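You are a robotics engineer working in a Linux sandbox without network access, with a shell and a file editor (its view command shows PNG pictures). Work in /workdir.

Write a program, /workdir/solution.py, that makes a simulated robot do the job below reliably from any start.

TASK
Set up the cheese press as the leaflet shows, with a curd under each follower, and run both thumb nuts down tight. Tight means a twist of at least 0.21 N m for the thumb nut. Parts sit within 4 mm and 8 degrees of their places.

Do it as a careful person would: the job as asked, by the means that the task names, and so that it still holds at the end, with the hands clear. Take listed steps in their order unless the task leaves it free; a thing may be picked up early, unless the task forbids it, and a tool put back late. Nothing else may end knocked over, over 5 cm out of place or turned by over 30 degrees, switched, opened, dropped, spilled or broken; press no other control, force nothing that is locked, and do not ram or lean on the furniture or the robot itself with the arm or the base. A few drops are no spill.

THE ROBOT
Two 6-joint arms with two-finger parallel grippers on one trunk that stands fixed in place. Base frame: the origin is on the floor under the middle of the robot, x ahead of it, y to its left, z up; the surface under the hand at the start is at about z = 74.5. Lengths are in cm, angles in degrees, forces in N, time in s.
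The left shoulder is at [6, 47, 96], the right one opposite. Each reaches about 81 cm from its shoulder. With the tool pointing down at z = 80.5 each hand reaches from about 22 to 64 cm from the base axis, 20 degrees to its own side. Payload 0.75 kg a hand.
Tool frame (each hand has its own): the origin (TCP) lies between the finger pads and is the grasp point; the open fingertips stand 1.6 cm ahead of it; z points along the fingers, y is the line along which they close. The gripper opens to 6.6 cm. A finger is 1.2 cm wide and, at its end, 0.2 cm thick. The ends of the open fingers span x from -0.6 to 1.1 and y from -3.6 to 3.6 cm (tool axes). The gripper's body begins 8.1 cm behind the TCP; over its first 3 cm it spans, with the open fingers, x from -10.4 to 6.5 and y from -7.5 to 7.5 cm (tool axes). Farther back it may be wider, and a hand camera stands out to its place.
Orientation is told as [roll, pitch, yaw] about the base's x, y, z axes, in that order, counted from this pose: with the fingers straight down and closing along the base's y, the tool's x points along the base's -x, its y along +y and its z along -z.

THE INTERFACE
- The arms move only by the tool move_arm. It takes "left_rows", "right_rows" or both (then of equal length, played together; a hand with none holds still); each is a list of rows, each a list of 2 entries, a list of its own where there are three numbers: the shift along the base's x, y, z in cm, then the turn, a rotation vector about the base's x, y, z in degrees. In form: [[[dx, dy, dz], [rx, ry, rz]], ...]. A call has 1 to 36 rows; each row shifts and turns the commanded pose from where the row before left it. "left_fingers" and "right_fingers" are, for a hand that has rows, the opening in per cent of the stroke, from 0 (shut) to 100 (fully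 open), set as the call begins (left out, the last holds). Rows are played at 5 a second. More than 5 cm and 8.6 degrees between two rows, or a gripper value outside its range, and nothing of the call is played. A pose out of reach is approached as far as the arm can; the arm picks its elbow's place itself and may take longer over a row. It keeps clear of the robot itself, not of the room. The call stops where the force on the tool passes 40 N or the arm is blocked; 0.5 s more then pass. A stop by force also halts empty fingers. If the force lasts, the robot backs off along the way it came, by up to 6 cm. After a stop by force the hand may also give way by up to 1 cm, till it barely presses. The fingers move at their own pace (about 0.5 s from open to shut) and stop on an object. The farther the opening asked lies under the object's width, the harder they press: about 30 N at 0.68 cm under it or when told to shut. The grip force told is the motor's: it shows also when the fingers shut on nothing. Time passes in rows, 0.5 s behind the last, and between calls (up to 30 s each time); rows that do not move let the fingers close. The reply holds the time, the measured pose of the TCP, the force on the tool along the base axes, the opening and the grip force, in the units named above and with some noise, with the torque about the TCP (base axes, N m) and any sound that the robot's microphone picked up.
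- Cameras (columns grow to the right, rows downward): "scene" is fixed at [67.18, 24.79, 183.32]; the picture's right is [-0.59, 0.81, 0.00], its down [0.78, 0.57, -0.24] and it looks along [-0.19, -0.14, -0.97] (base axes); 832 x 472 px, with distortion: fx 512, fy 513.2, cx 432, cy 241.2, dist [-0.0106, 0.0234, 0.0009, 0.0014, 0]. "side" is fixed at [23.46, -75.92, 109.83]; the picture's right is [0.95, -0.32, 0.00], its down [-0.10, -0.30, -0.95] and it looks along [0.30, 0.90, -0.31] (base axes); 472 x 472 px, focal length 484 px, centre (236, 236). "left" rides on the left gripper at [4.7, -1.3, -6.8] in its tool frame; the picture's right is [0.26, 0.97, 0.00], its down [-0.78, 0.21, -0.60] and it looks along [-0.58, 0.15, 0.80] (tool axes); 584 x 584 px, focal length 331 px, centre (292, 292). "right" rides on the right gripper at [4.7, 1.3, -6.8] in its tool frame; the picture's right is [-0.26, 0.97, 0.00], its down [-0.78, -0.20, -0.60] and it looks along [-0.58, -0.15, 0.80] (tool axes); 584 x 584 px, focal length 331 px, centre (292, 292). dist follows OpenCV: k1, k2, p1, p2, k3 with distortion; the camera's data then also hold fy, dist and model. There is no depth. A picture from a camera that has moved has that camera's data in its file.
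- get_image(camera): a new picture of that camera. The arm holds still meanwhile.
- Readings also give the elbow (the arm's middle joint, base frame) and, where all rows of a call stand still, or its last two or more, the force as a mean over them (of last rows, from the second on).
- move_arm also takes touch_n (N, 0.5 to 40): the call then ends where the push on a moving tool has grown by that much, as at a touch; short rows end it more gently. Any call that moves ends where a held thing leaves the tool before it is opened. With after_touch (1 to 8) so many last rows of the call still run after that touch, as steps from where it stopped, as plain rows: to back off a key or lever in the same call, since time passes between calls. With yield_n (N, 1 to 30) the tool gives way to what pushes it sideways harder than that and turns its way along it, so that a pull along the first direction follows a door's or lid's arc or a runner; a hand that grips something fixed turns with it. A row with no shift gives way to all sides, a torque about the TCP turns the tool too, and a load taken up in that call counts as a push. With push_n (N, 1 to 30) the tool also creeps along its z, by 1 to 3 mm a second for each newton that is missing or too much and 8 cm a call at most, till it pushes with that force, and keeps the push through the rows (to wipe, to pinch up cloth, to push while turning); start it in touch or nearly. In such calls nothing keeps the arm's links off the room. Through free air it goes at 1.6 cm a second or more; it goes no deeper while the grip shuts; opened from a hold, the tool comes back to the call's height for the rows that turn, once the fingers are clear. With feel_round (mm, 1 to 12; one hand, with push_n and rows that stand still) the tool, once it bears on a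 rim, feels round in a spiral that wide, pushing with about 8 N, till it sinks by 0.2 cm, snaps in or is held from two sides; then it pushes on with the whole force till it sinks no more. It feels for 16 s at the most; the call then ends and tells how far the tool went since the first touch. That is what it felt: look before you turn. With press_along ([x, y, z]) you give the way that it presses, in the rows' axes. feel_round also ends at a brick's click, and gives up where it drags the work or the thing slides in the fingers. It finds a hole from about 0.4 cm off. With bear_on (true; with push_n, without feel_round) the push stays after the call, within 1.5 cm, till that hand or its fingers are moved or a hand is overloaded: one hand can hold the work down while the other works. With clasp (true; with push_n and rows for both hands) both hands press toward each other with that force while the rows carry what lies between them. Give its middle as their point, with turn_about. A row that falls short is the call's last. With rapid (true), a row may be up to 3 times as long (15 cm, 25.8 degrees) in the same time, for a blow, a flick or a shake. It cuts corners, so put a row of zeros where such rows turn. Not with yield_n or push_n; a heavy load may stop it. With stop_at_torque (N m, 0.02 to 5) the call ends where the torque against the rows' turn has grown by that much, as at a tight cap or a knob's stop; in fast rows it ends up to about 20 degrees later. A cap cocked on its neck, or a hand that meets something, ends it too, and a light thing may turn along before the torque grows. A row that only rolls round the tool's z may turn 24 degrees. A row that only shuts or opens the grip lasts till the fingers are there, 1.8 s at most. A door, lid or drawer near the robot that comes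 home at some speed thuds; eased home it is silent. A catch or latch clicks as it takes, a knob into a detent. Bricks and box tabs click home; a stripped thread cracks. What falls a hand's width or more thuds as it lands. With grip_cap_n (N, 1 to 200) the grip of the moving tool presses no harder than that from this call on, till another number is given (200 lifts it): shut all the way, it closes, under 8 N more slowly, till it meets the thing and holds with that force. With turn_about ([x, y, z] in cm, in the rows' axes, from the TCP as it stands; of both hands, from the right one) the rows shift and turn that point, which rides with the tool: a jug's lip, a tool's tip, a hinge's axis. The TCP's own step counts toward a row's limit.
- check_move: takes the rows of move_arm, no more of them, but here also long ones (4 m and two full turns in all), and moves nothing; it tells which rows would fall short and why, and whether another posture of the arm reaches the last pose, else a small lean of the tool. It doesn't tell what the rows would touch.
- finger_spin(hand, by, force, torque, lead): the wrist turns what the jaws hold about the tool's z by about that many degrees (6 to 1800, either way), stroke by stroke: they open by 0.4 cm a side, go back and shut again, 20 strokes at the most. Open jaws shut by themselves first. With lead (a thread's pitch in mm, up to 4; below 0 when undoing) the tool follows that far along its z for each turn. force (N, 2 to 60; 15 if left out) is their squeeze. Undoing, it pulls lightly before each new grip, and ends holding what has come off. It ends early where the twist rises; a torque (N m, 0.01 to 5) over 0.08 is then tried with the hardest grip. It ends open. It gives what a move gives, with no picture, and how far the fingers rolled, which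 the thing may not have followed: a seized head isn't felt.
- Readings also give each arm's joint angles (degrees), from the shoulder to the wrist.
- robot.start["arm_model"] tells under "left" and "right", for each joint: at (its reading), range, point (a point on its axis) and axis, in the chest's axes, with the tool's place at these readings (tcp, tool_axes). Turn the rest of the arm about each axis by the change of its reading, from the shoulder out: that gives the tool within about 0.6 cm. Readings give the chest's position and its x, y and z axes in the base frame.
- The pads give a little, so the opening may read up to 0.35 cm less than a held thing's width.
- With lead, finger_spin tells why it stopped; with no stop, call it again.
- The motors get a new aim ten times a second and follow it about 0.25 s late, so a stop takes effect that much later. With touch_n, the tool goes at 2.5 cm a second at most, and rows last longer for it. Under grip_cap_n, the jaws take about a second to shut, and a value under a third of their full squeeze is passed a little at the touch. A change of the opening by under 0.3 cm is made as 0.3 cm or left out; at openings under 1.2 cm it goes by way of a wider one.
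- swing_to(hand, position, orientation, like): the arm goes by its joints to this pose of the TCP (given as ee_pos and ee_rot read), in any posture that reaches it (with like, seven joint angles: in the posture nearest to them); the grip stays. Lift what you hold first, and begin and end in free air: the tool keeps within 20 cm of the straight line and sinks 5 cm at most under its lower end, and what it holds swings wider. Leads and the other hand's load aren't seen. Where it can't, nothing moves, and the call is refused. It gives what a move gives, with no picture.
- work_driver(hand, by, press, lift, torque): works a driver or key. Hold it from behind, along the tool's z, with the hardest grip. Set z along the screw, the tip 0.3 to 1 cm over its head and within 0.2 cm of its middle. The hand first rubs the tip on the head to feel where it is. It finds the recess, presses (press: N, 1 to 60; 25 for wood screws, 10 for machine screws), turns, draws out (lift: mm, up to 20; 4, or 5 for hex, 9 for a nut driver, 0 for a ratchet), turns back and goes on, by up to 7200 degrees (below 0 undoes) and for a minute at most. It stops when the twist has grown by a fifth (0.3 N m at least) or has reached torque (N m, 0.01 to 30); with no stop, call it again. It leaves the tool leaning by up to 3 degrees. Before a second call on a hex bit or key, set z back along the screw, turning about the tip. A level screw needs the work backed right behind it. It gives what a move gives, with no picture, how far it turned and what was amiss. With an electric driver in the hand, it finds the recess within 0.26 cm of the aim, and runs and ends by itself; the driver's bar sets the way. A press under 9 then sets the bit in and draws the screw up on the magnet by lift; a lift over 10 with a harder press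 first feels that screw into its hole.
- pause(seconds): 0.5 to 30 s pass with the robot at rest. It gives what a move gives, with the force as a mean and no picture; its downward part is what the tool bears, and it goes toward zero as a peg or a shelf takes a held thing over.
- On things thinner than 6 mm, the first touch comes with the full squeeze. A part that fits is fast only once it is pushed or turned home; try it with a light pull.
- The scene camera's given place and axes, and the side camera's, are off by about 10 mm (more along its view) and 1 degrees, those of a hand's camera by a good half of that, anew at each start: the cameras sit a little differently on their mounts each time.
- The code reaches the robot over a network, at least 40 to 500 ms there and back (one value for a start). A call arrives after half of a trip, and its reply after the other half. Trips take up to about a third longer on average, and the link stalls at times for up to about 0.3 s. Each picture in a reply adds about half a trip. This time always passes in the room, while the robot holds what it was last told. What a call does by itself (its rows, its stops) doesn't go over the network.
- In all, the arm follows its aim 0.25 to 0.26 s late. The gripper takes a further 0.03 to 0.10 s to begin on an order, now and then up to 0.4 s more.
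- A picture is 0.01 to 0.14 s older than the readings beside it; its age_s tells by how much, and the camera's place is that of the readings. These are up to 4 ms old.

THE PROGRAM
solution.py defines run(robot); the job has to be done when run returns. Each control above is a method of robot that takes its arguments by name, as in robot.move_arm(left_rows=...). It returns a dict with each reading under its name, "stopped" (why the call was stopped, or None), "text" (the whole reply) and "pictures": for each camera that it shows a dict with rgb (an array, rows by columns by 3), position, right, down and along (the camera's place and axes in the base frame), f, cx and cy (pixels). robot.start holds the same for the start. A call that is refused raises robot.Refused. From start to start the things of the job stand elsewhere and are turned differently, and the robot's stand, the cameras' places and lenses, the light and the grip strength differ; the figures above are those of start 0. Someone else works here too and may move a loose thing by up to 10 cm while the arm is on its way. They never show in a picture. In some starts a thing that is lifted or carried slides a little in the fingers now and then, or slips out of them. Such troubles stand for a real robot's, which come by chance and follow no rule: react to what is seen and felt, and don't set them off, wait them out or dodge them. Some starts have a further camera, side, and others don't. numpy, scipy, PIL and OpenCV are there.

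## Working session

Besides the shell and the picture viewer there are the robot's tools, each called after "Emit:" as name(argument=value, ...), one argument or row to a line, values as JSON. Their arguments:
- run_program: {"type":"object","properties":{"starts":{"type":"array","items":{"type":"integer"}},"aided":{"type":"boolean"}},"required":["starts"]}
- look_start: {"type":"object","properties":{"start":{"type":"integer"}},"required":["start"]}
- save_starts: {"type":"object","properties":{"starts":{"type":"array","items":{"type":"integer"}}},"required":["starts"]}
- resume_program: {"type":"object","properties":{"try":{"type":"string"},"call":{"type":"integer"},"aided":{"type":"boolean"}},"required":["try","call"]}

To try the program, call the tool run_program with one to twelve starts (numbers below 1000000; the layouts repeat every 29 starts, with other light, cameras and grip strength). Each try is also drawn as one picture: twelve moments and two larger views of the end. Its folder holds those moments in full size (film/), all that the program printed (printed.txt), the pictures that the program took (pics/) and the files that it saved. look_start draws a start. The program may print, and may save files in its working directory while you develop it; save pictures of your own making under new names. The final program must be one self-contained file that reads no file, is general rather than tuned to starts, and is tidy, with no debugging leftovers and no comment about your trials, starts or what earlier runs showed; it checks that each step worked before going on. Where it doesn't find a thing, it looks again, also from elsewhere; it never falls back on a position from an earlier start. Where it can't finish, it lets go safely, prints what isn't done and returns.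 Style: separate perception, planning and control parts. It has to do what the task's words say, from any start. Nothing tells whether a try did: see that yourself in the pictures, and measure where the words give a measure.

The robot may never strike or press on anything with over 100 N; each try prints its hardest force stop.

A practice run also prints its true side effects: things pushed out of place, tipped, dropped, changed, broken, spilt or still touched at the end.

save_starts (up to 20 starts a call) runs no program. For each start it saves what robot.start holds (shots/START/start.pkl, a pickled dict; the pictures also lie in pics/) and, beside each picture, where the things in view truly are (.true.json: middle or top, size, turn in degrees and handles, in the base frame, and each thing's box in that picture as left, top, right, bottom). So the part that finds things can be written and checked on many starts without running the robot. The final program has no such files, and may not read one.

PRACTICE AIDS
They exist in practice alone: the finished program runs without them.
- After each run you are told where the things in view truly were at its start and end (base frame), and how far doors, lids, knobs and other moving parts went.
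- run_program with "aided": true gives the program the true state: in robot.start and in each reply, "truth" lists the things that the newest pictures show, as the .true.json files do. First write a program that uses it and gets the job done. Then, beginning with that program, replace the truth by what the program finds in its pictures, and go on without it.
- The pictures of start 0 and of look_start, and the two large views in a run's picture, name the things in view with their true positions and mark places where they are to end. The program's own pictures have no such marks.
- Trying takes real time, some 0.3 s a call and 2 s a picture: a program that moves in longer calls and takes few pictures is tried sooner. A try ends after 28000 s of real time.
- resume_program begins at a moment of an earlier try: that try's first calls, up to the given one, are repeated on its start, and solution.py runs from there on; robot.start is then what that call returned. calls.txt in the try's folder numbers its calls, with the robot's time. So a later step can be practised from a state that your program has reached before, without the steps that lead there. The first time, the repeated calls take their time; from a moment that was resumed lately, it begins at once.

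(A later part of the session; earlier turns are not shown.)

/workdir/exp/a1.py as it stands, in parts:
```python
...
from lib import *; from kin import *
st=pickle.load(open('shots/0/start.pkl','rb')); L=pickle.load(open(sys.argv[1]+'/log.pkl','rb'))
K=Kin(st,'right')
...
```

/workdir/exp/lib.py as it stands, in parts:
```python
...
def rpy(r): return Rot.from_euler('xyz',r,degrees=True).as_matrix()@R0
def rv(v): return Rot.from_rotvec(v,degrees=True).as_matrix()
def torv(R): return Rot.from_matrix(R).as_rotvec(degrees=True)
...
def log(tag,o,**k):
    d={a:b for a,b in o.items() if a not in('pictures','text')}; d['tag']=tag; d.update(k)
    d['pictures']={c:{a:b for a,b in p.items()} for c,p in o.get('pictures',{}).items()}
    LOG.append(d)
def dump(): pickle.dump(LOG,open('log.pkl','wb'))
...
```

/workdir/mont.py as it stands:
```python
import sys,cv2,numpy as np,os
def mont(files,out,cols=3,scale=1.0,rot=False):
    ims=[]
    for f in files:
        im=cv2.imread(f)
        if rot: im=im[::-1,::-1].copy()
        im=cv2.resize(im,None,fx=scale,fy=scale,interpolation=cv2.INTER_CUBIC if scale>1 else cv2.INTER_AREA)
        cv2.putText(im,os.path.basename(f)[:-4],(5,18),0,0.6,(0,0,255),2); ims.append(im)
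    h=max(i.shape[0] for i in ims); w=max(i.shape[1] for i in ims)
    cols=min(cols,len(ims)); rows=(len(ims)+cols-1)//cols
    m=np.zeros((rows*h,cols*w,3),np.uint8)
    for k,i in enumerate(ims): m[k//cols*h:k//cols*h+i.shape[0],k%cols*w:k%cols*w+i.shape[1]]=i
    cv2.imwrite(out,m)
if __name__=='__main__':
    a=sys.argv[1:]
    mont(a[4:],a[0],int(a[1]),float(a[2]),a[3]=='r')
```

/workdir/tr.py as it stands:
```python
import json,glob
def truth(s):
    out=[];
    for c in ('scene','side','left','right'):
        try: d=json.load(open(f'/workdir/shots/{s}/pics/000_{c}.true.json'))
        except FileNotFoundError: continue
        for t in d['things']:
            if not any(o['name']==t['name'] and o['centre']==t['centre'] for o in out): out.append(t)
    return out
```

View /workdir/v/a.png

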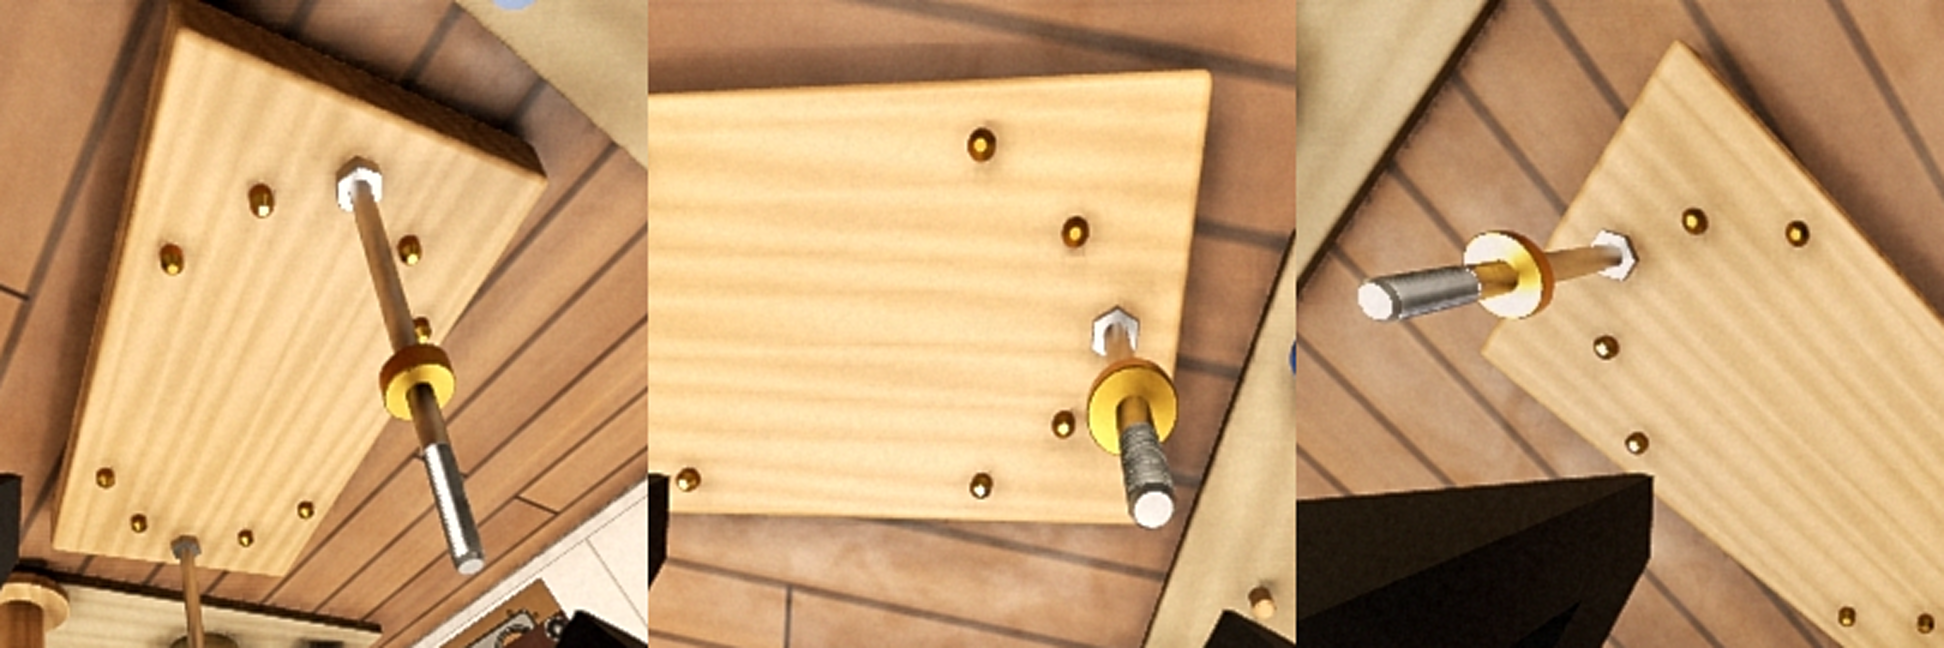

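```bash
cd /workdir; cat > exp/sfm.py <<'E'
import sys; sys.path.insert(0,'exp')
from lib import *; import cv2
from scipy.optimize import least_squares
from scipy.sparse import lil_matrix
def pics(run):
    out=[]
    for d in pickle.load(open(run+'/log.pkl','rb')):
        for c,p in d['pictures'].items():
            if c in('left','right'): out.append((c,p,d))
    return out
def pose(p): return np.array(p['position'],float),Rot.from_matrix(np.array([p['right'],p['down'],p['along']]).T).as_matrix()
def sfm(run):
    P=pics(run); sift=cv2.SIFT_create(3000,contrastThreshold=0.015); F=[]
    for h in('left','right'):
        im=np.array([p['rgb'].max(2) for c,p,d in P if c==h]); 
        globals()['M'+h]=cv2.erode((np.percentile(im,80,axis=0)>70).astype(np.uint8),np.ones((13,13)))
    for c,p,d in P:
        k,de=sift.detectAndCompute(cv2.cvtColor(p['rgb'],cv2.COLOR_RGB2GRAY),globals()['M'+c])
        uv=np.array([x.pt for x in k])+0.25   # pixel centres at +0.5, less SIFT's upsampling bias
        F.append(((uv-292)/p['f'],de))
    C=[pose(p) for c,p,d in P]; par={}
    def find(a):
        while par.setdefault(a,a)!=a: a=par[a]
        return a
    bf=cv2.BFMatcher()
    for i in range(len(P)):
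        for j in range(i):
            if C[i][1][:,2]@C[j][1][:,2]<0.3: continue
            m=[a for a,b in bf.knnMatch(F[i][1],F[j][1],2) if a.distance<0.72*b.distance]
            if len(m)<15: continue
            a=F[i][0][[x.queryIdx for x in m]]; b=F[j][0][[x.trainIdx for x in m]]
            E,mk=cv2.findEssentialMat(a,b,np.eye(3),cv2.RANSAC,0.999,1.2/331)
            if mk is None or mk.sum()<14: continue
            for x,ok in zip(m,mk[:,0]):
                if ok: par[find((i,x.queryIdx))]=find((j,x.trainIdx))
    tr={}
    for a in list(par): tr.setdefault(find(a),[]).append(a)
    X=[];obs=[]
    for t in tr.values():
        if len(t)<3 or len(set(i for i,k in t))<len(t): continue
        A=np.zeros((3,3));b=np.zeros(3);D=[]
        for i,k in t:
            d=C[i][1]@np.r_[F[i][0][k],1]; d/=np.linalg.norm(d); Q=np.eye(3)-np.outer(d,d); A+=Q;b+=Q@C[i][0];D.append(d)
        if np.linalg.eigvalsh(A)[0]<0.03: continue
        x=np.linalg.solve(A,b)
        if min((x-C[i][0])@d/np.linalg.norm(x-C[i][0]) for (i,k),d in zip(t,D))<np.cos(np.radians(8)) or np.linalg.norm(x-[50,0,75])>70: continue
        for i,k in t: obs.append((i,len(X),*F[i][0][k]))
        X.append(x)
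    X=np.array(X);obs=np.array(obs);ci=obs[:,0].astype(int);pi=obs[:,1].astype(int);uv=obs[:,2:]
    t=np.array([c[0] for c in C]);R=np.array([c[1] for c in C]);t0=t.copy();R0_=R.copy();n=len(C)
    from scipy.sparse import coo_matrix,diags
    from scipy.sparse.linalg import spsolve
    for it in range(30):
        sc=max(0.5,12*0.75**it)
        xc=np.einsum('nji,nj->ni',R[ci],X[pi]-t[ci]); r=(xc[:,:2]/xc[:,2:]-uv)*331
        w=1/np.sqrt(1+(r**2).sum(1)/sc**2)
        Jp=np.zeros((len(r),2,3));Jp[:,0,0]=Jp[:,1,1]=1/xc[:,2];Jp[:,:,2]=-xc[:,:2]/xc[:,2:]**2
        Jx=331*np.einsum('nab,ncb->nac',Jp,R[ci])*w[:,None,None]
        Jr=np.cross(Jx,(X[pi]-t[ci])[:,None,:])
        V=np.concatenate([-Jx,Jr,Jx],2); cols=np.concatenate([6*ci[:,None]+np.arange(6),6*n+3*pi[:,None]+np.arange(3)],1)
        J=coo_matrix((V.ravel(),(np.repeat(np.arange(2*len(r)),9),np.repeat(cols,2,0).ravel())),shape=(2*len(r),6*n+3*len(X))).tocsr()
        pw=np.r_[np.tile([.1,.1,.1,1,1,1],n),np.full(X.size,1e-3)]
        pr=np.r_[np.c_[t-t0,Rot.from_matrix(R@R0_.transpose(0,2,1)).as_rotvec()].ravel(),np.zeros(X.size)]
        d=spsolve((J.T@J+diags(pw)).tocsc(),-(J.T@(r*w[:,None]).ravel()+pw*pr))
        dc=d[:6*n].reshape(n,6); t+=dc[:,:3]; R=Rot.from_rotvec(dc[:,3:]).as_matrix()@R; X+=d[6*n:].reshape(-1,3)
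    e=np.linalg.norm(r,axis=1); print(run,len(X),len(r),'median px',np.median(e),'per cam',np.bincount(ci[e<1],minlength=n))
    good=np.bincount(pi,e>1,len(X))==0
    pickle.dump((t,R,X[good],np.bincount(ci[e<1],minlength=n)),open(run+'/sfm.pkl','wb'))
if __name__=='__main__':
    for r in sys.argv[1:]: sfm(r)
E
time python3 exp/sfm.py runs/006_start0 runs/006_start1 runs/006_start19
```

```text
runs/006_start0 1809 10047 median px 0.2978578863163811 per cam [112 127 153 118 122 164 202 127 264 279 120 293 117 247 124 174 146 139 178 176 266 115 206 201 273 178 108 181 240 242 290 209 151 129 313 252 123 298 150 136  82 212 146 121]
runs/006_start1 1917 12189 median px 0.2642954991974597 per cam [161 183 229 176 356 246 308 158 426 395 215 218 194 243 306 119 398 372 231 202 322 171 225 205 123 174 224 239 313 246 200 153 135 264 223 300 280 166 287 161 143 112 215 165]
runs/006_start19 1751 10101 median px 0.30488076313541773 per cam [112 181 170 172 183 137 227 120 258 257 169 183 157 146 143 153 257 180 198 154 237 207 191 130 160 167 169 230 143 169 182 116 233 106 184 278 195 154 250 134 221 310 162 147]
real	4m35.897s
user	5m22.023s
sys	0m4.010s
```

```bash
cd /workdir; cat > exp/a2.py <<'E'
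import sys; sys.path.insert(0,'exp')
from lib import *; from kin import *; from sfm import pics,pose
from scipy.optimize import least_squares
def load(run):
    s=run.split('start')[1]; st=pickle.load(open(f'shots/{s}/start.pkl','rb')); P=pics(run); t,R,X,n=pickle.load(open(run+'/sfm.pkl','rb'))
    D=[]
    for (c,p,d),ti,Ri in zip(P,t,R):
        K=Kin(st,c); q=np.array(d[c+'_joint angles'])[K.J]; q=K.ik(np.array(d[c+'_ee_pos']),rpy(d[c+'_ee_rot']),q)
        pp,RR,A,PT=K.fk(q,True); tc,Rc=pose(p); qc=K.ik(d['cp'],d['cR'],q)
        # gravity moments per unit mass at: elbow, wrist centre, tool body
        g=np.array([0,0,-1.]); pts=[PT[2],PT[4],pp-12*RR[:,2],pp-12*RR[:,2]+RR[:,0]*5,pp-12*RR[:,2]+RR[:,1]*5]
        tau=np.array([[A[j]@np.cross(x-PT[j],g) for x in pts] for j in range(6)])
        D.append(dict(h=c,K=K,q=q,lag=qc-q,tc=tc,Rc=Rc,t=ti,R=Ri,p=pp,Rt=RR,A=A,PT=PT,tau=tau))
    return D,X
if __name__=='__main__':
  for run in sys.argv[1:]:
    D,X=load(run)
    def res(x,ret=False):
        G=rv(x[:3]); out=[]
        for d in D:
            y=x[7:].reshape(2,-1)[int(d['h']=='right')]
            dq=y[:6].copy()
            if mode>=1: dq[1]+=y[12]*d['tau'][1,1]/30+y[16]*d['tau'][1,0]/30; dq[2]+=y[13]*d['tau'][2,1]/30; dq[4]+=y[14]*d['tau'][4,2]/10; dq[3]+=y[15]*d['tau'][3,2]/10
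            if mode>=2: dq+=y[17:23]*np.tanh((d['lag']-lagc[d['h']])/0.15)
            p,R=d['K'].fk(d['q']+dq)
            Rm=d['Rt'].T@d['Rc']; tm=d['Rt'].T@(d['tc']-d['p'])
            tc=p+R@(tm+y[6:9]); Rc=R@rv(y[9:12])@Rm
            c0=np.array([45,5,75.]); tt=c0+(1+x[6])*G@(d['t']-c0)+x[3:6]
            out.append(np.r_[(tt-tc)*3,torv(G@d['R']@Rc.T)])
        if ret: return np.array(out)
        return np.r_[np.ravel(out),x[7:]*0.03]
    lagc={h:np.mean([d['lag'] for d in D if d['h']==h],0) for h in('left','right')}
    mode=0; print(run,'raw',np.sqrt((res(np.zeros(53),True)**2).mean(0))/[3,3,3,1,1,1])
    for mode in (0,1,2):
        x=least_squares(res,np.zeros(53),max_nfev=8).x; r=res(x,True)/[3,3,3,1,1,1]
        print(' mode',mode,'rms',np.sqrt((r**2).mean(0)),'G',x[:7])
        if mode:
            for y in x[7:].reshape(2,-1): print('   off',y[:6],'mount',y[6:12],'sag',y[12:17],'back',y[17:] if mode>1 else '')
E
export OMP_NUM_THREADS=1; time python3 exp/a2.py runs/006_start0 runs/006_start1 runs/006_start19
```

```text
Traceback (most recent call last):
  File "/workdir/exp/a2.py", line 17, in <module>
    D,X=load(run)
        ~~~~^^^^^
  File "/workdir/exp/a2.py", line 9, in load
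    pp,RR,A,PT=K.fk(q,True); tc,Rc=pose(p); qc=K.ik(d['cp'],d['cR'],q)
                                                    ~^^^^^^
KeyError: 'cp'

real	0m0.540s
user	0m0.352s
sys	0m0.087s
```

```bash
cd /workdir; python3 - <<'E'
s=open('exp/sfm.py').read()
s=s.replace("""    out=[]
    for d in pickle.load(open(run+'/log.pkl','rb')):
""","""    out=[]; last={}
    for d in pickle.load(open(run+'/log.pkl','rb')):
        if 'cp' in d: last[d['hand']]=(d['cp'],d['cR'])
        elif d.get('hand') in last: d['cp'],d['cR']=last[d['hand']]
""")
open('exp/sfm.py','w').write(s)
E
export OMP_NUM_THREADS=1; time python3 exp/a2.py runs/006_start0 runs/006_start1 runs/006_start19
```

```text
runs/006_start0 raw [0.32 0.4  0.17 2.24 2.66 1.68]
 mode 0 rms [0.03 0.03 0.03 0.07 0.09 0.04] G [ 0.09 -0.22  0.59  0.19  0.05 -0.61  0.03]
 mode 1 rms [0.03 0.03 0.03 0.07 0.07 0.05] G [ 0.09 -0.2   0.62  0.18  0.1  -0.63  0.03]
   off [-0.09 -0.72  0.12 -0.78  4.11  0.49] mount [-0.23 -0.11  0.07 -0.09  0.84 -0.6 ] sag [ 0.5  -0.48  0.12  0.56 -0.45] back 
   off [-0.33 -1.26  0.99  1.15  1.83 -0.05] mount [ 0.17 -0.36 -0.25 -0.06  0.08  1.3 ] sag [ 1.07 -0.81 -0.17 -0.39 -1.18] back 
 mode 2 rms [0.03 0.03 0.03 0.07 0.07 0.05] G [ 0.06 -0.23  0.6   0.19  0.06 -0.6   0.03]
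   off [-0.06 -0.68  0.09 -0.78  4.08  0.47] mount [-0.24 -0.11  0.07 -0.08  0.83 -0.63] sag [ 0.48 -0.46  0.08  0.5  -0.47] back [0.01 0.   0.03 0.   0.02 0.  ]
   off [-0.32 -1.18  0.37  1.12  1.89  0.05] mount [ 0.18 -0.38 -0.26  0.    0.1   1.22] sag [ 0.98 -0.18 -0.31 -0.47 -1.08] back [ 0.01 -0.   -0.03 -0.04 -0.08  0.02]
runs/006_start1 raw [0.16 0.22 0.16 1.16 0.93 0.46]
 mode 0 rms [0.02 0.02 0.03 0.03 0.04 0.02] G [ 0.47 -0.35  0.48  0.46  0.18 -0.04 -0.02]
 mode 1 rms [0.02 0.02 0.03 0.03 0.04 0.02] G [ 0.46 -0.35  0.48  0.47  0.18 -0.05 -0.02]
   off [-0.42  0.14 -0.21  1.49  0.23  0.18] mount [-0.56  0.11  0.79 -0.09 -0.48  0.03] sag [-0.09  0.01  0.04  0.06  0.06] back 
   off [-0.42 -0.26  0.53  0.87 -0.7  -0.82] mount [-0.35 -0.43  1.06  0.46  0.09 -0.98] sag [-0.12  0.06 -0.02 -0.01  0.12] back 
 mode 2 rms [0.02 0.02 0.02 0.03 0.04 0.02] G [ 0.47 -0.36  0.48  0.47  0.17 -0.03 -0.02]
   off [-0.41  0.03 -0.21  1.48  0.23  0.19] mount [-0.55  0.11  0.78 -0.1  -0.47  0.03] sag [ 0.03 -0.01  0.04  0.02 -0.06] back [-0.   -0.01 -0.02 -0.01 -0.01 -0.  ]
   off [-0.42 -0.36  0.41  0.86 -0.71 -0.85] mount [-0.33 -0.43  1.06  0.47  0.1  -0.95] sag [-0.03  0.19  0.01 -0.04  0.05] back [ 0.02 -0.01 -0.    0.   -0.01  0.02]
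runs/006_start19 raw [0.68 0.26 0.28 3.58 1.33 2.16]
 mode 0 rms [0.03 0.02 0.03 0.04 0.05 0.05] G [ 1.73 -0.67  0.8   0.06  1.14 -0.04  0.  ]
 mode 1 rms [0.03 0.02 0.03 0.03 0.05 0.05] G [ 1.72 -0.67  0.78  0.08  1.1  -0.06  0.  ]
   off [ 1.38  0.91 -0.37 -2.08 -0.67 -0.11] mount [ 0.79  0.17 -0.96  0.4   0.12  0.47] sag [-0.13  0.35 -0.01 -0.11  0.01] back 
   off [-0.09 -0.01  0.9  -1.46  2.37  0.37] mount [-0.52  0.26  0.52  0.23  0.31 -0.07] sag [ 0.29 -0.59  0.08  0.22 -0.26] back 
 mode 2 rms [0.03 0.02 0.03 0.04 0.05 0.04] G [ 1.74 -0.66  0.79  0.08  1.13 -0.05  0.  ]
   off [ 1.37  0.86 -0.35 -2.07 -0.64 -0.14] mount [ 0.78  0.16 -0.98  0.4   0.12  0.46] sag [-0.09  0.31 -0.   -0.06 -0.03] back [-0.01 -0.   -0.01 -0.   -0.01 -0.03]
   off [-0.1  -0.05  1.13 -1.44  2.39  0.39] mount [-0.53  0.26  0.52  0.21  0.29 -0.12] sag [ 0.34 -0.85  0.07  0.24 -0.32] back [-0.01  0.01  0.01  0.01  0.03 -0.04]
real	0m22.898s
user	0m22.761s
sys	0m0.124s
```

```bash
cd /workdir
python3 mont.py v/a.png 6 0.55 n $(for s in 1 2 3 4 5 6 7 8 9 10 11 12 13 14 15 16 17 18 19 20 21 22 23 24 25 26 27 28; do echo shots/$s/pics/000_right.png; done)
```

```text
(no output)
```

View /workdir/v/a.png

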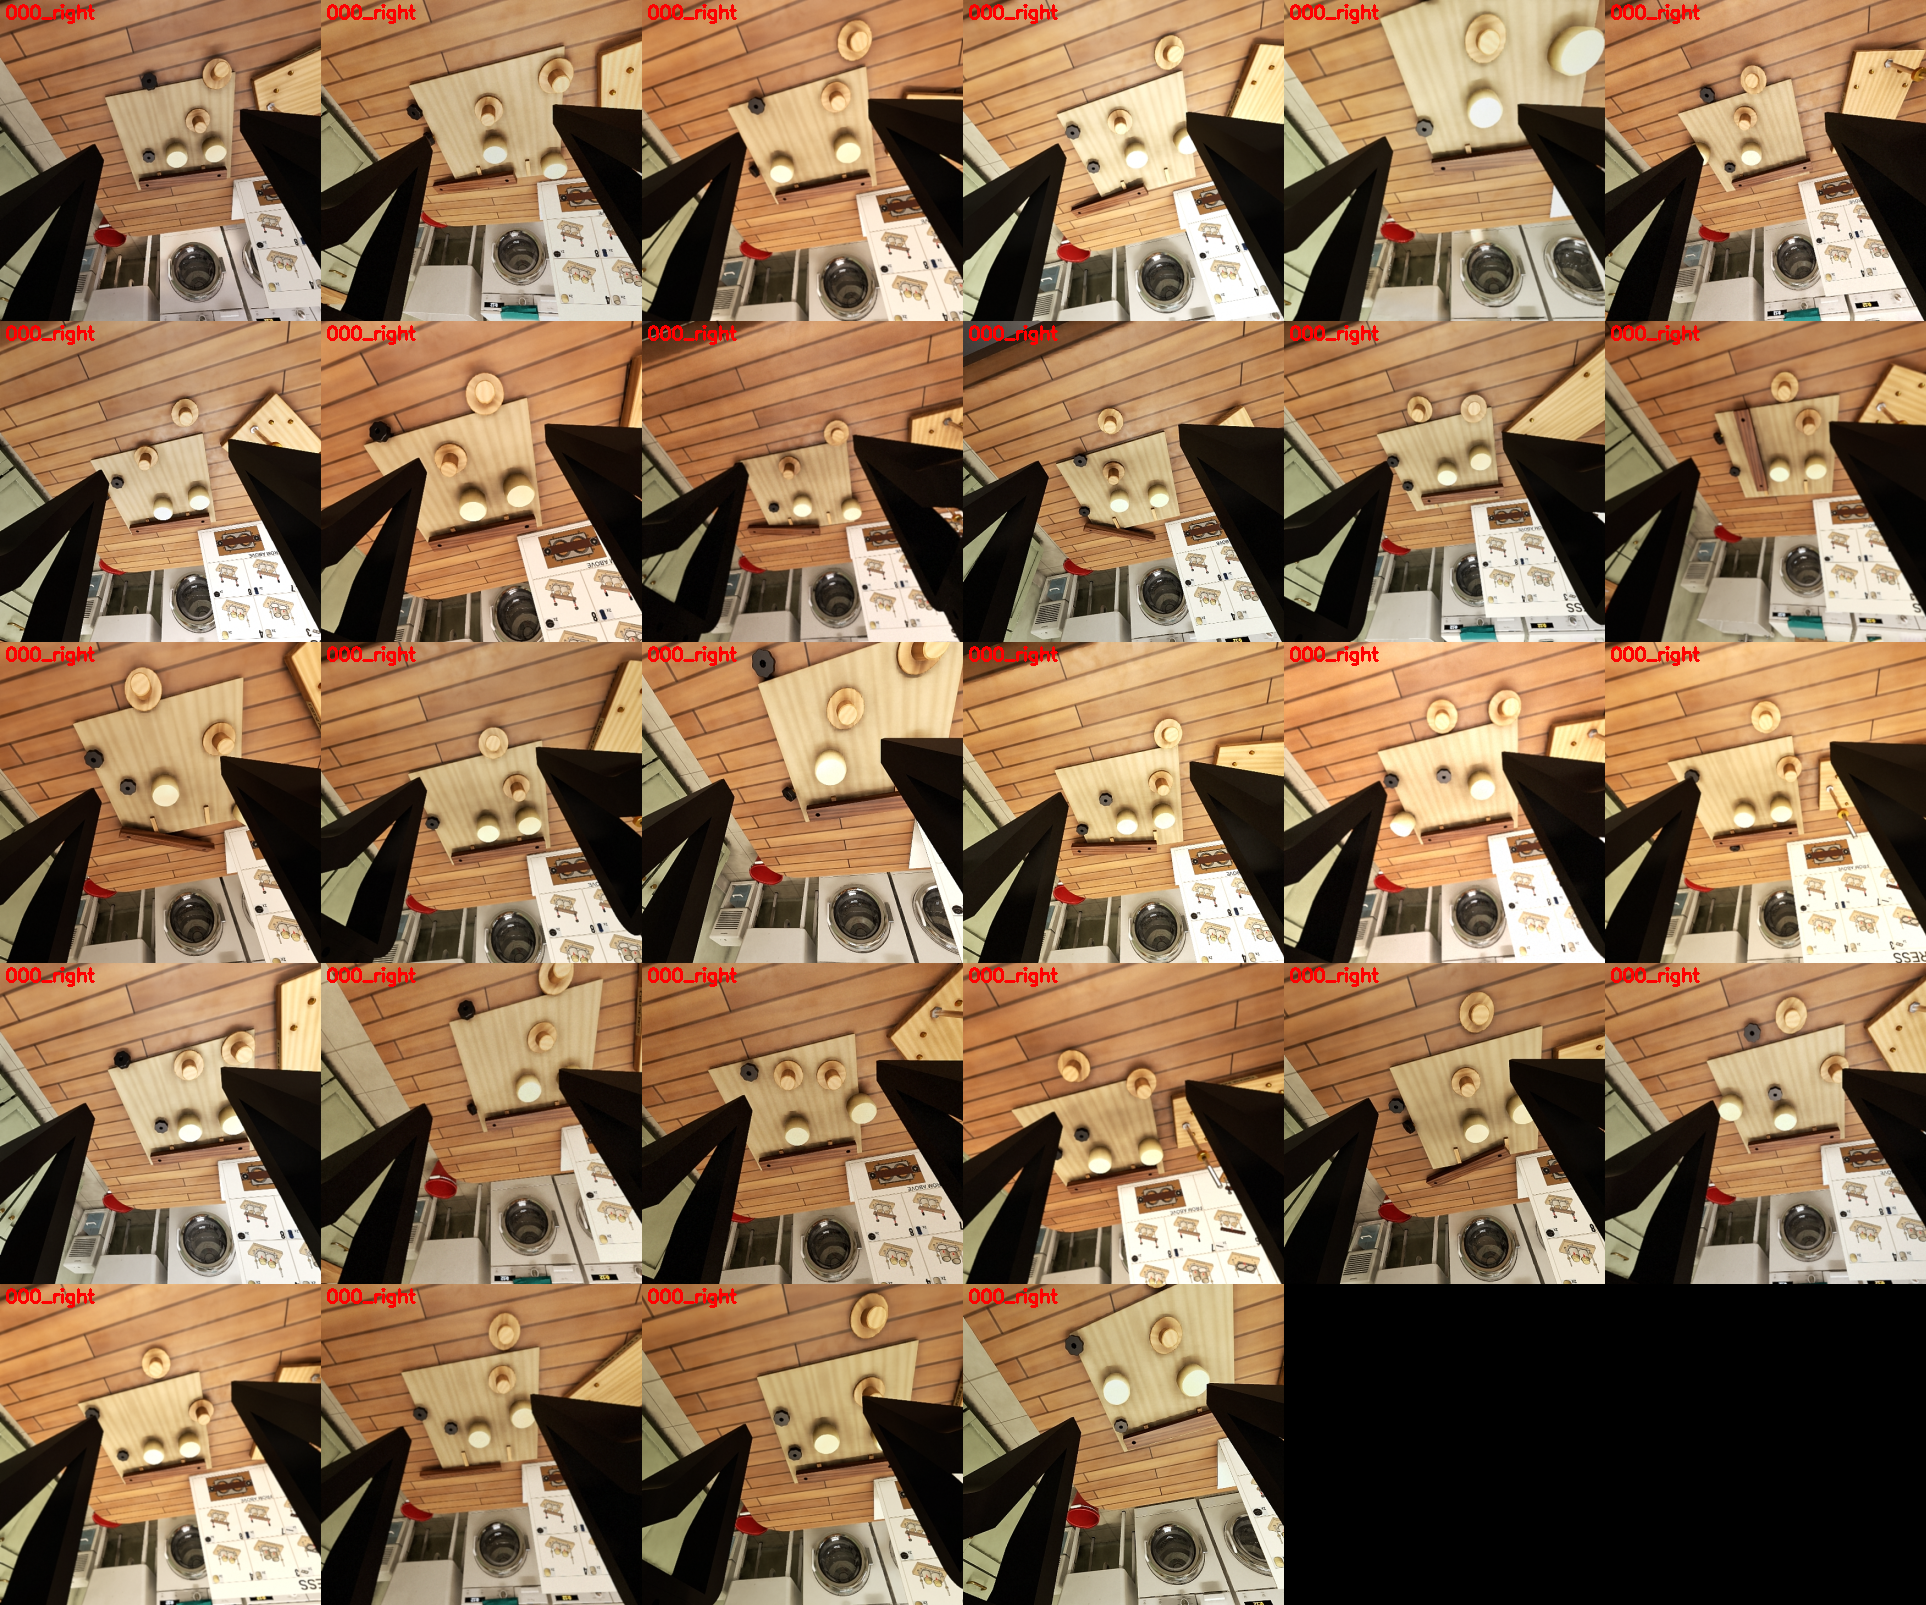

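```bash
cd /workdir; df -h . | tail -1; mkdir -p src; cat > src/00_geometry.py <<'E'
"""Sets up the cheese press: pan, molds, curds, followers, bar, springs, thumb nuts.

The file has five parts: geometry, perception, planning, control and the job itself.
Lengths are in cm, angles in degrees, places in the robot's base frame.
"""
import itertools

import cv2
import numpy as np
from scipy.optimize import least_squares
from scipy.spatial.transform import Rotation

# ======================================================================================
# GEOMETRY: poses, the arms' kinematics and the shapes of the parts
# ======================================================================================

X, Y, Z = np.eye(3)
HANDS = ("left", "right")


def vec(*values):
    return np.array(values, float)


def norm(v):
    return np.linalg.norm(v, axis=-1)


def unit(v):
    return v / np.maximum(norm(v), 1e-9)[..., None]


def rotation(vector):
    """The matrix of a rotation vector."""
    return cv2.Rodrigues(np.radians(np.asarray(vector, float)))[0]


def rotation_vector(matrix):
    return Rotation.from_matrix(matrix).as_rotvec(degrees=True)


def angle_between(a, b):
    return np.degrees(np.arccos(np.clip(unit(a) @ unit(b), -1, 1)))


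def azimuth(v):
    return np.degrees(np.arctan2(v[1], v[0]))


def wrap(angle, period=360.0):
    return (angle + period / 2) % period - period / 2


def swing(a, b):
    """The shortest rotation that takes direction a to direction b."""
    axis = np.cross(a, b)
    if norm(axis) < 1e-6:
        axis = np.cross(a, X if abs(a[0]) < 0.8 else Y)
    return rotation(unit(axis) * angle_between(a, b))


class Pose:
    """A place p and a matrix R whose columns are the axes."""

    def __init__(self, p=(0, 0, 0), R=None):
        self.p = np.array(p, float)
        self.R = np.eye(3) if R is None else R

    def __matmul__(self, other):
        return Pose(self.p + self.R @ other.p, self.R @ other.R)

    def __call__(self, points):
        return np.asarray(points) @ self.R.T + self.p

    def inverse(self):
        return Pose(-self.p @ self.R, self.R.T)

    def local(self, points):
        return (np.asarray(points) - self.p) @ self.R

    def shifted(self, step):
        return Pose(self.p + step, self.R)

    def turned(self, vector, about=None):
        turn = rotation(vector)
        about = self.p if about is None else about
        return Pose(about + turn @ (self.p - about), turn @ self.R)

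    def toward(self, other, share):
        turn = rotation(share * rotation_vector(other.R @ self.R.T))
        return Pose(self.p + share * (other.p - self.p), turn @ self.R)

    @property
    def axis(self):
        return self.R[:, 2]

    @property
    def yaw(self):
        return azimuth(self.R[:, 0])

    @property
    def tilt(self):
        return angle_between(self.axis, Z)


def level_pose(p, yaw=0.0):
    return Pose(p, rotation(Z * yaw))


class Kinematics:
    """One arm. Joints: waist, shoulder, elbow, forearm roll, wrist pitch, wrist roll."""

    UPPER_ARM, UPPER_BEND, FOREARM, HAND = 30.585, 11.227, 30.0, 20.0
    LOW = vec(-170, -60, 2, -165, 10, -170)
    HIGH = vec(170, 68, 150, 165, 122, 170)
    REACH = 59.3

    def __init__(self, shoulder):
        self.shoulder = np.array(shoulder, float)

    def links(self, q):
        """The elbow, the wrist's centre and the tool's pose."""
        waist = rotation(Z * q[0])
        elbow = self.shoulder + self.UPPER_ARM * (waist @ rotation(Y * (q[1] + self.UPPER_BEND)))[:, 2]
        forearm = waist @ rotation(Y * (q[1] + q[2]))
        wrist = elbow + self.FOREARM * forearm[:, 2]
        R = forearm @ rotation(Z * q[3]) @ rotation(Y * q[4]) @ rotation(Z * q[5])
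        return elbow, wrist, Pose(wrist + self.HAND * R[:, 2], R)

    def pose(self, q):
        return self.links(q)[2]

    def stretch(self, pose):
        return norm(pose.p - self.HAND * pose.axis - self.shoulder)

    def joints(self, pose):
        v = pose.p - self.HAND * pose.axis - self.shoulder
        a, b, d = self.UPPER_ARM, self.FOREARM, norm(v)
        to_wrist = np.degrees(np.arctan2(np.hypot(v[0], v[1]), v[2]))
        at_shoulder = np.degrees(np.arccos(np.clip((a * a + d * d - b * b) / (2 * a * d), -1, 1)))
        at_elbow = np.degrees(np.arccos(np.clip((d * d - a * a - b * b) / (2 * a * b), -1, 1)))
        q = [azimuth(v), to_wrist - at_shoulder - self.UPPER_BEND, at_elbow + self.UPPER_BEND]
        W = (rotation(Z * q[0]) @ rotation(Y * (q[1] + q[2]))).T @ pose.R
        wrist = np.arctan2(W[1, 2], W[0, 2]), np.arccos(np.clip(W[2, 2], -1, 1)), np.arctan2(W[2, 1], -W[2, 0])
        return np.r_[q, np.degrees(wrist)]

    def allows(self, q):
        return bool(np.all(q >= self.LOW) and np.all(q <= self.HIGH))

    def facing(self, p, tilt=0.0, roll=0.0, lean=0.0):
        """A tool pose at p: down, tilted away from the shoulder, leaned sideways, rolled."""
        R = rotation(Z * azimuth(p - self.shoulder)) @ rotation(Y * (180 - tilt))
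        return Pose(p, R @ rotation(X * lean) @ rotation(Z * roll))
E
cat > exp/a3.py <<'E'
import sys,pickle; sys.path.insert(0,'exp')
exec(open('src/00_geometry.py').read())
from sfm import pics,pose
np.set_printoptions(precision=3,suppress=True)
for h,s in(('left',-1),('right',1)):
    K=Kinematics([6,-47*s,96]); E=[];M=[]
    for run in('runs/006_start0','runs/006_start1'):
      for c,p,d in pics(run):
        if c!=h: continue
        T=Pose(d[h+'_ee_pos'],Rotation.from_euler('xyz',d[h+'_ee_rot'],degrees=True).as_matrix()@np.diag([-1.,1,-1]))
        q=K.joints(T); qr=np.array(d[h+'_joint angles'])[[0,1,3,4,5,6]]*[s,1,1,s,1,s]
        E.append(q-qr); m=T.inverse()@Pose(*pose(p)); M.append(np.r_[m.p,rotation_vector(m.R)])
        assert norm(K.pose(q).p-T.p)<1e-6
    print(h,np.mean(E,0),np.std(E,0)); print(np.mean(M,0),np.std(M,0))
E
python3 exp/a3.py
```

```text
/dev/vda        252G  1.8G   80G   3% /
left [-0.001 -0.028 -0.011  0.014  0.011 -0.056] [0.036 0.043 0.079 0.065 0.06  0.072]
[  4.762  -1.235  -6.789 -31.163 -23.97   72.372] [0.054 0.048 0.022 0.061 0.067 0.092]
right [-0.005 -0.04   0.014 -0.02   0.004  0.06 ] [0.038 0.042 0.061 0.063 0.052 0.06 ]
[  4.758   1.262  -6.738 -25.693 -33.345 100.737] [0.024 0.024 0.015 0.105 0.081 0.044]
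```

```bash
cd /workdir; cat > src/90_dev.py <<'E'


# ---------------- practice harness (not part of the final program) ----------------
import pickle as _pickle, time as _time, traceback as _tb
np.set_printoptions(precision=2, suppress=True, linewidth=200)
_LOGF = open("dev.txt", "w")
def dbg(*a): print(*a, file=_LOGF, flush=True)
class _Spy:
    def __init__(s, robot): s._r = robot; s.start = robot.start; s.Refused = robot.Refused; s.log = []; s.truth = robot.start.get("truth"); s.time = 0
    def _strip(s, o):
        d = dict(o); d["pictures"] = {c: {k: v for k, v in p.items() if k != "rgb"} for c, p in o.get("pictures", {}).items()}
        return d
    def __getattr__(s, name):
        f = getattr(s._r, name)
        def call(**k):
            try: o = f(**k)
            except s.Refused as e: dbg("REFUSED", name, e); raise
            s.log.append((name, k, s._strip(o)))
            if o.get("truth"): s.truth = o["truth"]
            s.time = o.get("time", s.time)
            extra = {a: b for a, b in o.items() if not a.startswith(("left_", "right_", "chest", "left joints", "right joints")) and a not in ("text", "time", "pictures", "truth", "stopped", "taken")}
            if o.get("stopped") or extra: dbg("  call", len(s.log), name, "t", s.time, "stopped:", o.get("stopped"), extra or "")
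            return o
        return call
_main = run
def run(robot):
    global SPY
    SPY = _Spy(robot); t0 = _time.time()
    try: _main(SPY)
    except Exception: dbg(_tb.format_exc()); raise
    finally:
        dbg("real s", round(_time.time() - t0), "cpu", round(_time.process_time()))
        _pickle.dump((SPY._strip(robot.start), SPY.log), open("log.pkl", "wb"))
E
cat > exp/e3.py <<'E'
class A:
    def __init__(s,robot,h):
        s.r=robot;s.h=h;s.k=Kinematics([6,47 if h=='left' else -47,96]); s.read(robot.start); s.c=s.q.copy()
        s.up=vec(.2,.9,.5,.6,.35,.25); s.dn=-s.up
    def read(s,o):
        s.T=Pose(o[s.h+'_ee_pos'],Rotation.from_euler('xyz',o[s.h+'_ee_rot'],degrees=True).as_matrix()@np.diag([-1.,1,-1])); s.q=s.k.joints(s.T)
    def play(s,cs):
        P=[s.k.pose(c) for c in [s.c]+list(cs)]
        rows=[[(b.p-a.p).tolist(),rotation_vector(b.R@a.R.T).tolist()] for a,b in zip(P,P[1:])]
        s.read(s.r.move_arm(**{s.h+'_rows':rows})); s.c=np.array(cs[-1])
    def move(s,g):
        d=g-s.q; q0=s.q; n=int(max(3,norm(s.k.pose(g).p-s.T.p)/1.5+2,np.abs(d).max()/3))
        lag=np.where(d>0,s.up,s.dn); u=np.arange(1,n+1)/n; u=u*u*(3-2*u)
        s.play([q0+d*x+lag for x in u]+[g+lag])
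        s.learn(q0,d)
    def learn(s,q0,d):
        lag=s.c-s.q
        for j in range(6):
            if (s.q[j]-q0[j])*np.sign(d[j])>0.12:
                if d[j]>0: e=lag[j]-s.up[j]; s.up[j]+=.7*e; s.dn[j]+=.3*e
                else: e=lag[j]-s.dn[j]; s.dn[j]+=.7*e; s.up[j]+=.3*e
            elif d[j]>0: s.up[j]=max(s.up[j],lag[j]+.05)
            elif d[j]<0: s.dn[j]=min(s.dn[j],lag[j]-.05)
    def fix(s,g):
        d=g-s.q; q0=s.q; d=np.where(np.abs(d)>vec(.03,.04,.05,.1,.08,.15),d,0)
        mid=(s.up+s.dn)/2; lag=np.where(d>0,s.up,np.where(d<0,s.dn,mid))
        s.play([q0+d+lag]*2); s.learn(q0,d)
    def dither(s,g,n,hold,top):
        mid=(s.up+s.dn)/2; b=(s.up-s.dn)/2
        s.play([g+mid+b*a*(-1)**i for i,a in enumerate(np.linspace(top,0.5,n)) for k in range(hold)]+[g+mid])
    def e(s,g): return np.r_[s.T.p-s.k.pose(g).p,angle_between(s.T.axis,s.k.pose(g).axis)]
def run(robot):
    a=A(robot,'right'); rng=np.random.default_rng(0)
    for t in range(24):
        p=vec(36,-12,98)+rng.uniform(-1,1,3)*[4,6,1.5]; g=a.k.joints(a.k.facing(p,rng.uniform(0,20),rng.uniform(-40,40)))
        a.move(g); dbg(t,'move',a.e(g),'dq',a.q-g,'up',a.up,'dn',a.dn)
        if t%3==0:
            for i in range(5): a.fix(g); dbg('    fix',a.e(g),'dq',a.q-g)
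        else:
            for i in range(3):
                a.dither(g,*((16,1,2.5) if t%3==1 else (12,2,1.6))); dbg('    dither',t%3,a.e(g),'dq',a.q-g); e=g-a.q; a.up+=e;a.dn+=e
E
cat src/00_geometry.py exp/e3.py src/90_dev.py > solution.py
```

```text
(no output)
```

Emit:
run_program(
  starts=[1],
)

```text
start 1: the program crashed; ended at 11 s after 8 calls; force stops 0; side effects: none; picture: runs/007_start1/film.png
truly, at the start (base frame, cm): cheese press base middle [45.1, 4.8, 83.3], turned -76.0 degrees; whey pan middle [64.5, 42.9, 76.3], turned 1.0 degrees; cheese mold middle [51.2, 49.0, 78.2], turned 93.0 degrees; cheese curd middle [55.2, -16.8, 77.5], turned -93.0 degrees; follower middle [38.3, -14.8, 77.5], turned 165.0 degrees; cheese mold middle [48.7, 37.6, 78.5], turned -109.0 degrees; cheese curd middle [54.8, -25.8, 77.5], turned -93.0 degrees; follower middle [47.6, -19.5, 77.7], turned -83.0 degrees; press bar middle [63.1, -25.6, 77.1], turned -93.0 degrees; press spring middle [47.7, 20.6, 77.0], turned -150.0 degrees; press spring middle [35.7, 23.1, 76.0], turned 160.0 degrees; thumb nut middle [54.4, -32.6, 76.3], turned -146.0 degrees; thumb nut middle [37.5, -27.9, 75.7], turned -91.0 degrees; second cheese press parts board middle [52.9, -25.2, 75.4], turned -93.0 degrees; first cheese press parts board middle [53.5, 34.0, 75.6], turned -90.0 degrees
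truly, at the end (base frame, cm): cheese press base middle [45.1, 4.8, 83.3], turned -76.0 degrees; whey pan middle [64.5, 42.9, 76.3], turned 1.0 degrees; cheese mold middle [51.2, 49.0, 78.2], turned 93.0 degrees; cheese curd middle [55.2, -16.8, 77.5], turned -93.0 degrees; follower middle [38.3, -14.8, 77.5], turned 165.0 degrees; cheese mold middle [48.7, 37.6, 78.5], turned -109.0 degrees; cheese curd middle [54.8, -25.8, 77.5], turned -93.0 degrees; follower middle [47.6, -19.5, 77.7], turned -83.0 degrees; press bar middle [63.1, -25.6, 77.1], turned -93.0 degrees; press spring middle [47.7, 20.6, 77.0], turned -150.0 degrees; press spring middle [35.7, 23.1, 76.0], turned 160.0 degrees; thumb nut middle [54.4, -32.6, 76.3], turned -146.0 degrees; thumb nut middle [37.5, -27.9, 75.7], turned -91.0 degrees; second cheese press parts board middle [52.9, -25.2, 75.4], turned -93.0 degrees; first cheese press parts board middle [53.5, 34.0, 75.6], turned -90.0 degrees
Traceback (most recent call last):
  File "solution.py", line 223, in run
    try: _main(SPY)
         ~~~~~^^^^^
  File "solution.py", line 194, in run
    a.dither(g,*((16,1,2.5) if t%3==1 else (12,2,1.6))); dbg('    dither',t%3,a.e(g),'dq',a.q-g); e=g-a.q; a.up+=e;a.dn+=e
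    ~~~~~~~~^^^^^^^^^^^^^^^^^^^^^^^^^^^^^^^^^^^^^^^^^^^
  File "solution.py", line 183, in dither
    s.play([g+mid+b*a*(-1)**i for i,a in enumerate(np.linspace(top,0.5,n)) for k in range(hold)]+[g+mid])
    ~~~~~~^^^^^^^^^^^^^^^^^^^^^^^^^^^^^^^^^^^^^^^^^^^^^^^^^^^^^^^^^^^^^^^^^^^^^^^^^^^^^^^^^^^^^^^^^^^^^^^
  File "solution.py", line 163, in play
    s.read(s.r.move_arm(**{s.h+'_rows':rows})); s.c=np.array(cs[-1])
           ~~~~~~~~~~~~^^^^^^^^^^^^^^^^^^^^^^
  File "solution.py", line 210, in call
    try: o = f(**k)
             ~^^^^^
Refused: row 2 steps farther than a row can; nothing moved
```

```bash
cd /workdir; d=$(ls -d runs/* | tail -1); tail -n +30 $d/dev.txt | head -70 | cut -c1-190
```

```text
Refused: row 2 steps farther than a row can; nothing moved

real s 8 cpu 0
```

```bash
cd /workdir; python3 - <<'E'
s=open('exp/e3.py').read()
s=s.replace("""        s.read(s.r.move_arm""","""        rows=[[(np.array(a)/n).tolist(),(np.array(b)/n).tolist()] for a,b in rows for n in [int(max(norm(np.array(a))/4.9,norm(np.array(b))/8.4))+1] for i in range(n)]
        s.read(s.r.move_arm""").replace("(16,1,2.5)","(16,1,1.7)").replace("(12,2,1.6)","(12,2,1.4)")
open('exp/e3.py','w').write(s)
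E
cat src/00_geometry.py exp/e3.py src/90_dev.py > solution.py
```

```text
(no output)
```

Emit:
run_program(
  starts=[1],
)

```text
start 1: the program ran to its end; ended at 352 s after 112 calls; force stops 0; side effects: none; picture: runs/008_start1/film.png
truly, at the start (base frame, cm): cheese press base middle [45.1, 4.8, 83.3], turned -76.0 degrees; whey pan middle [64.5, 42.9, 76.3], turned 1.0 degrees; cheese mold middle [51.2, 49.0, 78.2], turned 93.0 degrees; cheese curd middle [55.2, -16.8, 77.5], turned -93.0 degrees; follower middle [38.3, -14.8, 77.5], turned 165.0 degrees; cheese mold middle [48.7, 37.6, 78.5], turned -109.0 degrees; cheese curd middle [54.8, -25.8, 77.5], turned -93.0 degrees; follower middle [47.6, -19.5, 77.7], turned -83.0 degrees; press bar middle [63.1, -25.6, 77.1], turned -93.0 degrees; press spring middle [47.7, 20.6, 77.0], turned -150.0 degrees; press spring middle [35.7, 23.1, 76.0], turned 160.0 degrees; thumb nut middle [54.4, -32.6, 76.3], turned -146.0 degrees; thumb nut middle [37.5, -27.9, 75.7], turned -91.0 degrees; second cheese press parts board middle [52.9, -25.2, 75.4], turned -93.0 degrees; first cheese press parts board middle [53.5, 34.0, 75.6], turned -90.0 degrees
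truly, at the end (base frame, cm): cheese press base middle [45.1, 4.8, 83.3], turned -76.0 degrees; whey pan middle [64.5, 42.9, 76.3], turned 1.0 degrees; cheese mold middle [51.2, 49.0, 78.2], turned 93.0 degrees; cheese curd middle [55.2, -16.8, 77.5], turned -93.0 degrees; follower middle [38.3, -14.8, 77.5], turned 165.0 degrees; cheese mold middle [48.7, 37.6, 78.5], turned -109.0 degrees; cheese curd middle [54.8, -25.8, 77.5], turned -93.0 degrees; follower middle [47.6, -19.5, 77.7], turned -83.0 degrees; press bar middle [63.1, -25.6, 77.1], turned -93.0 degrees; press spring middle [47.7, 20.6, 77.0], turned -150.0 degrees; press spring middle [35.7, 23.1, 76.0], turned 160.0 degrees; thumb nut middle [54.4, -32.6, 76.3], turned -146.0 degrees; thumb nut middle [37.5, -27.9, 75.7], turned -91.0 degrees; second cheese press parts board middle [52.9, -25.2, 75.4], turned -93.0 degrees; first cheese press parts board middle [53.5, 34.0, 75.6], turned -90.0 degrees
```

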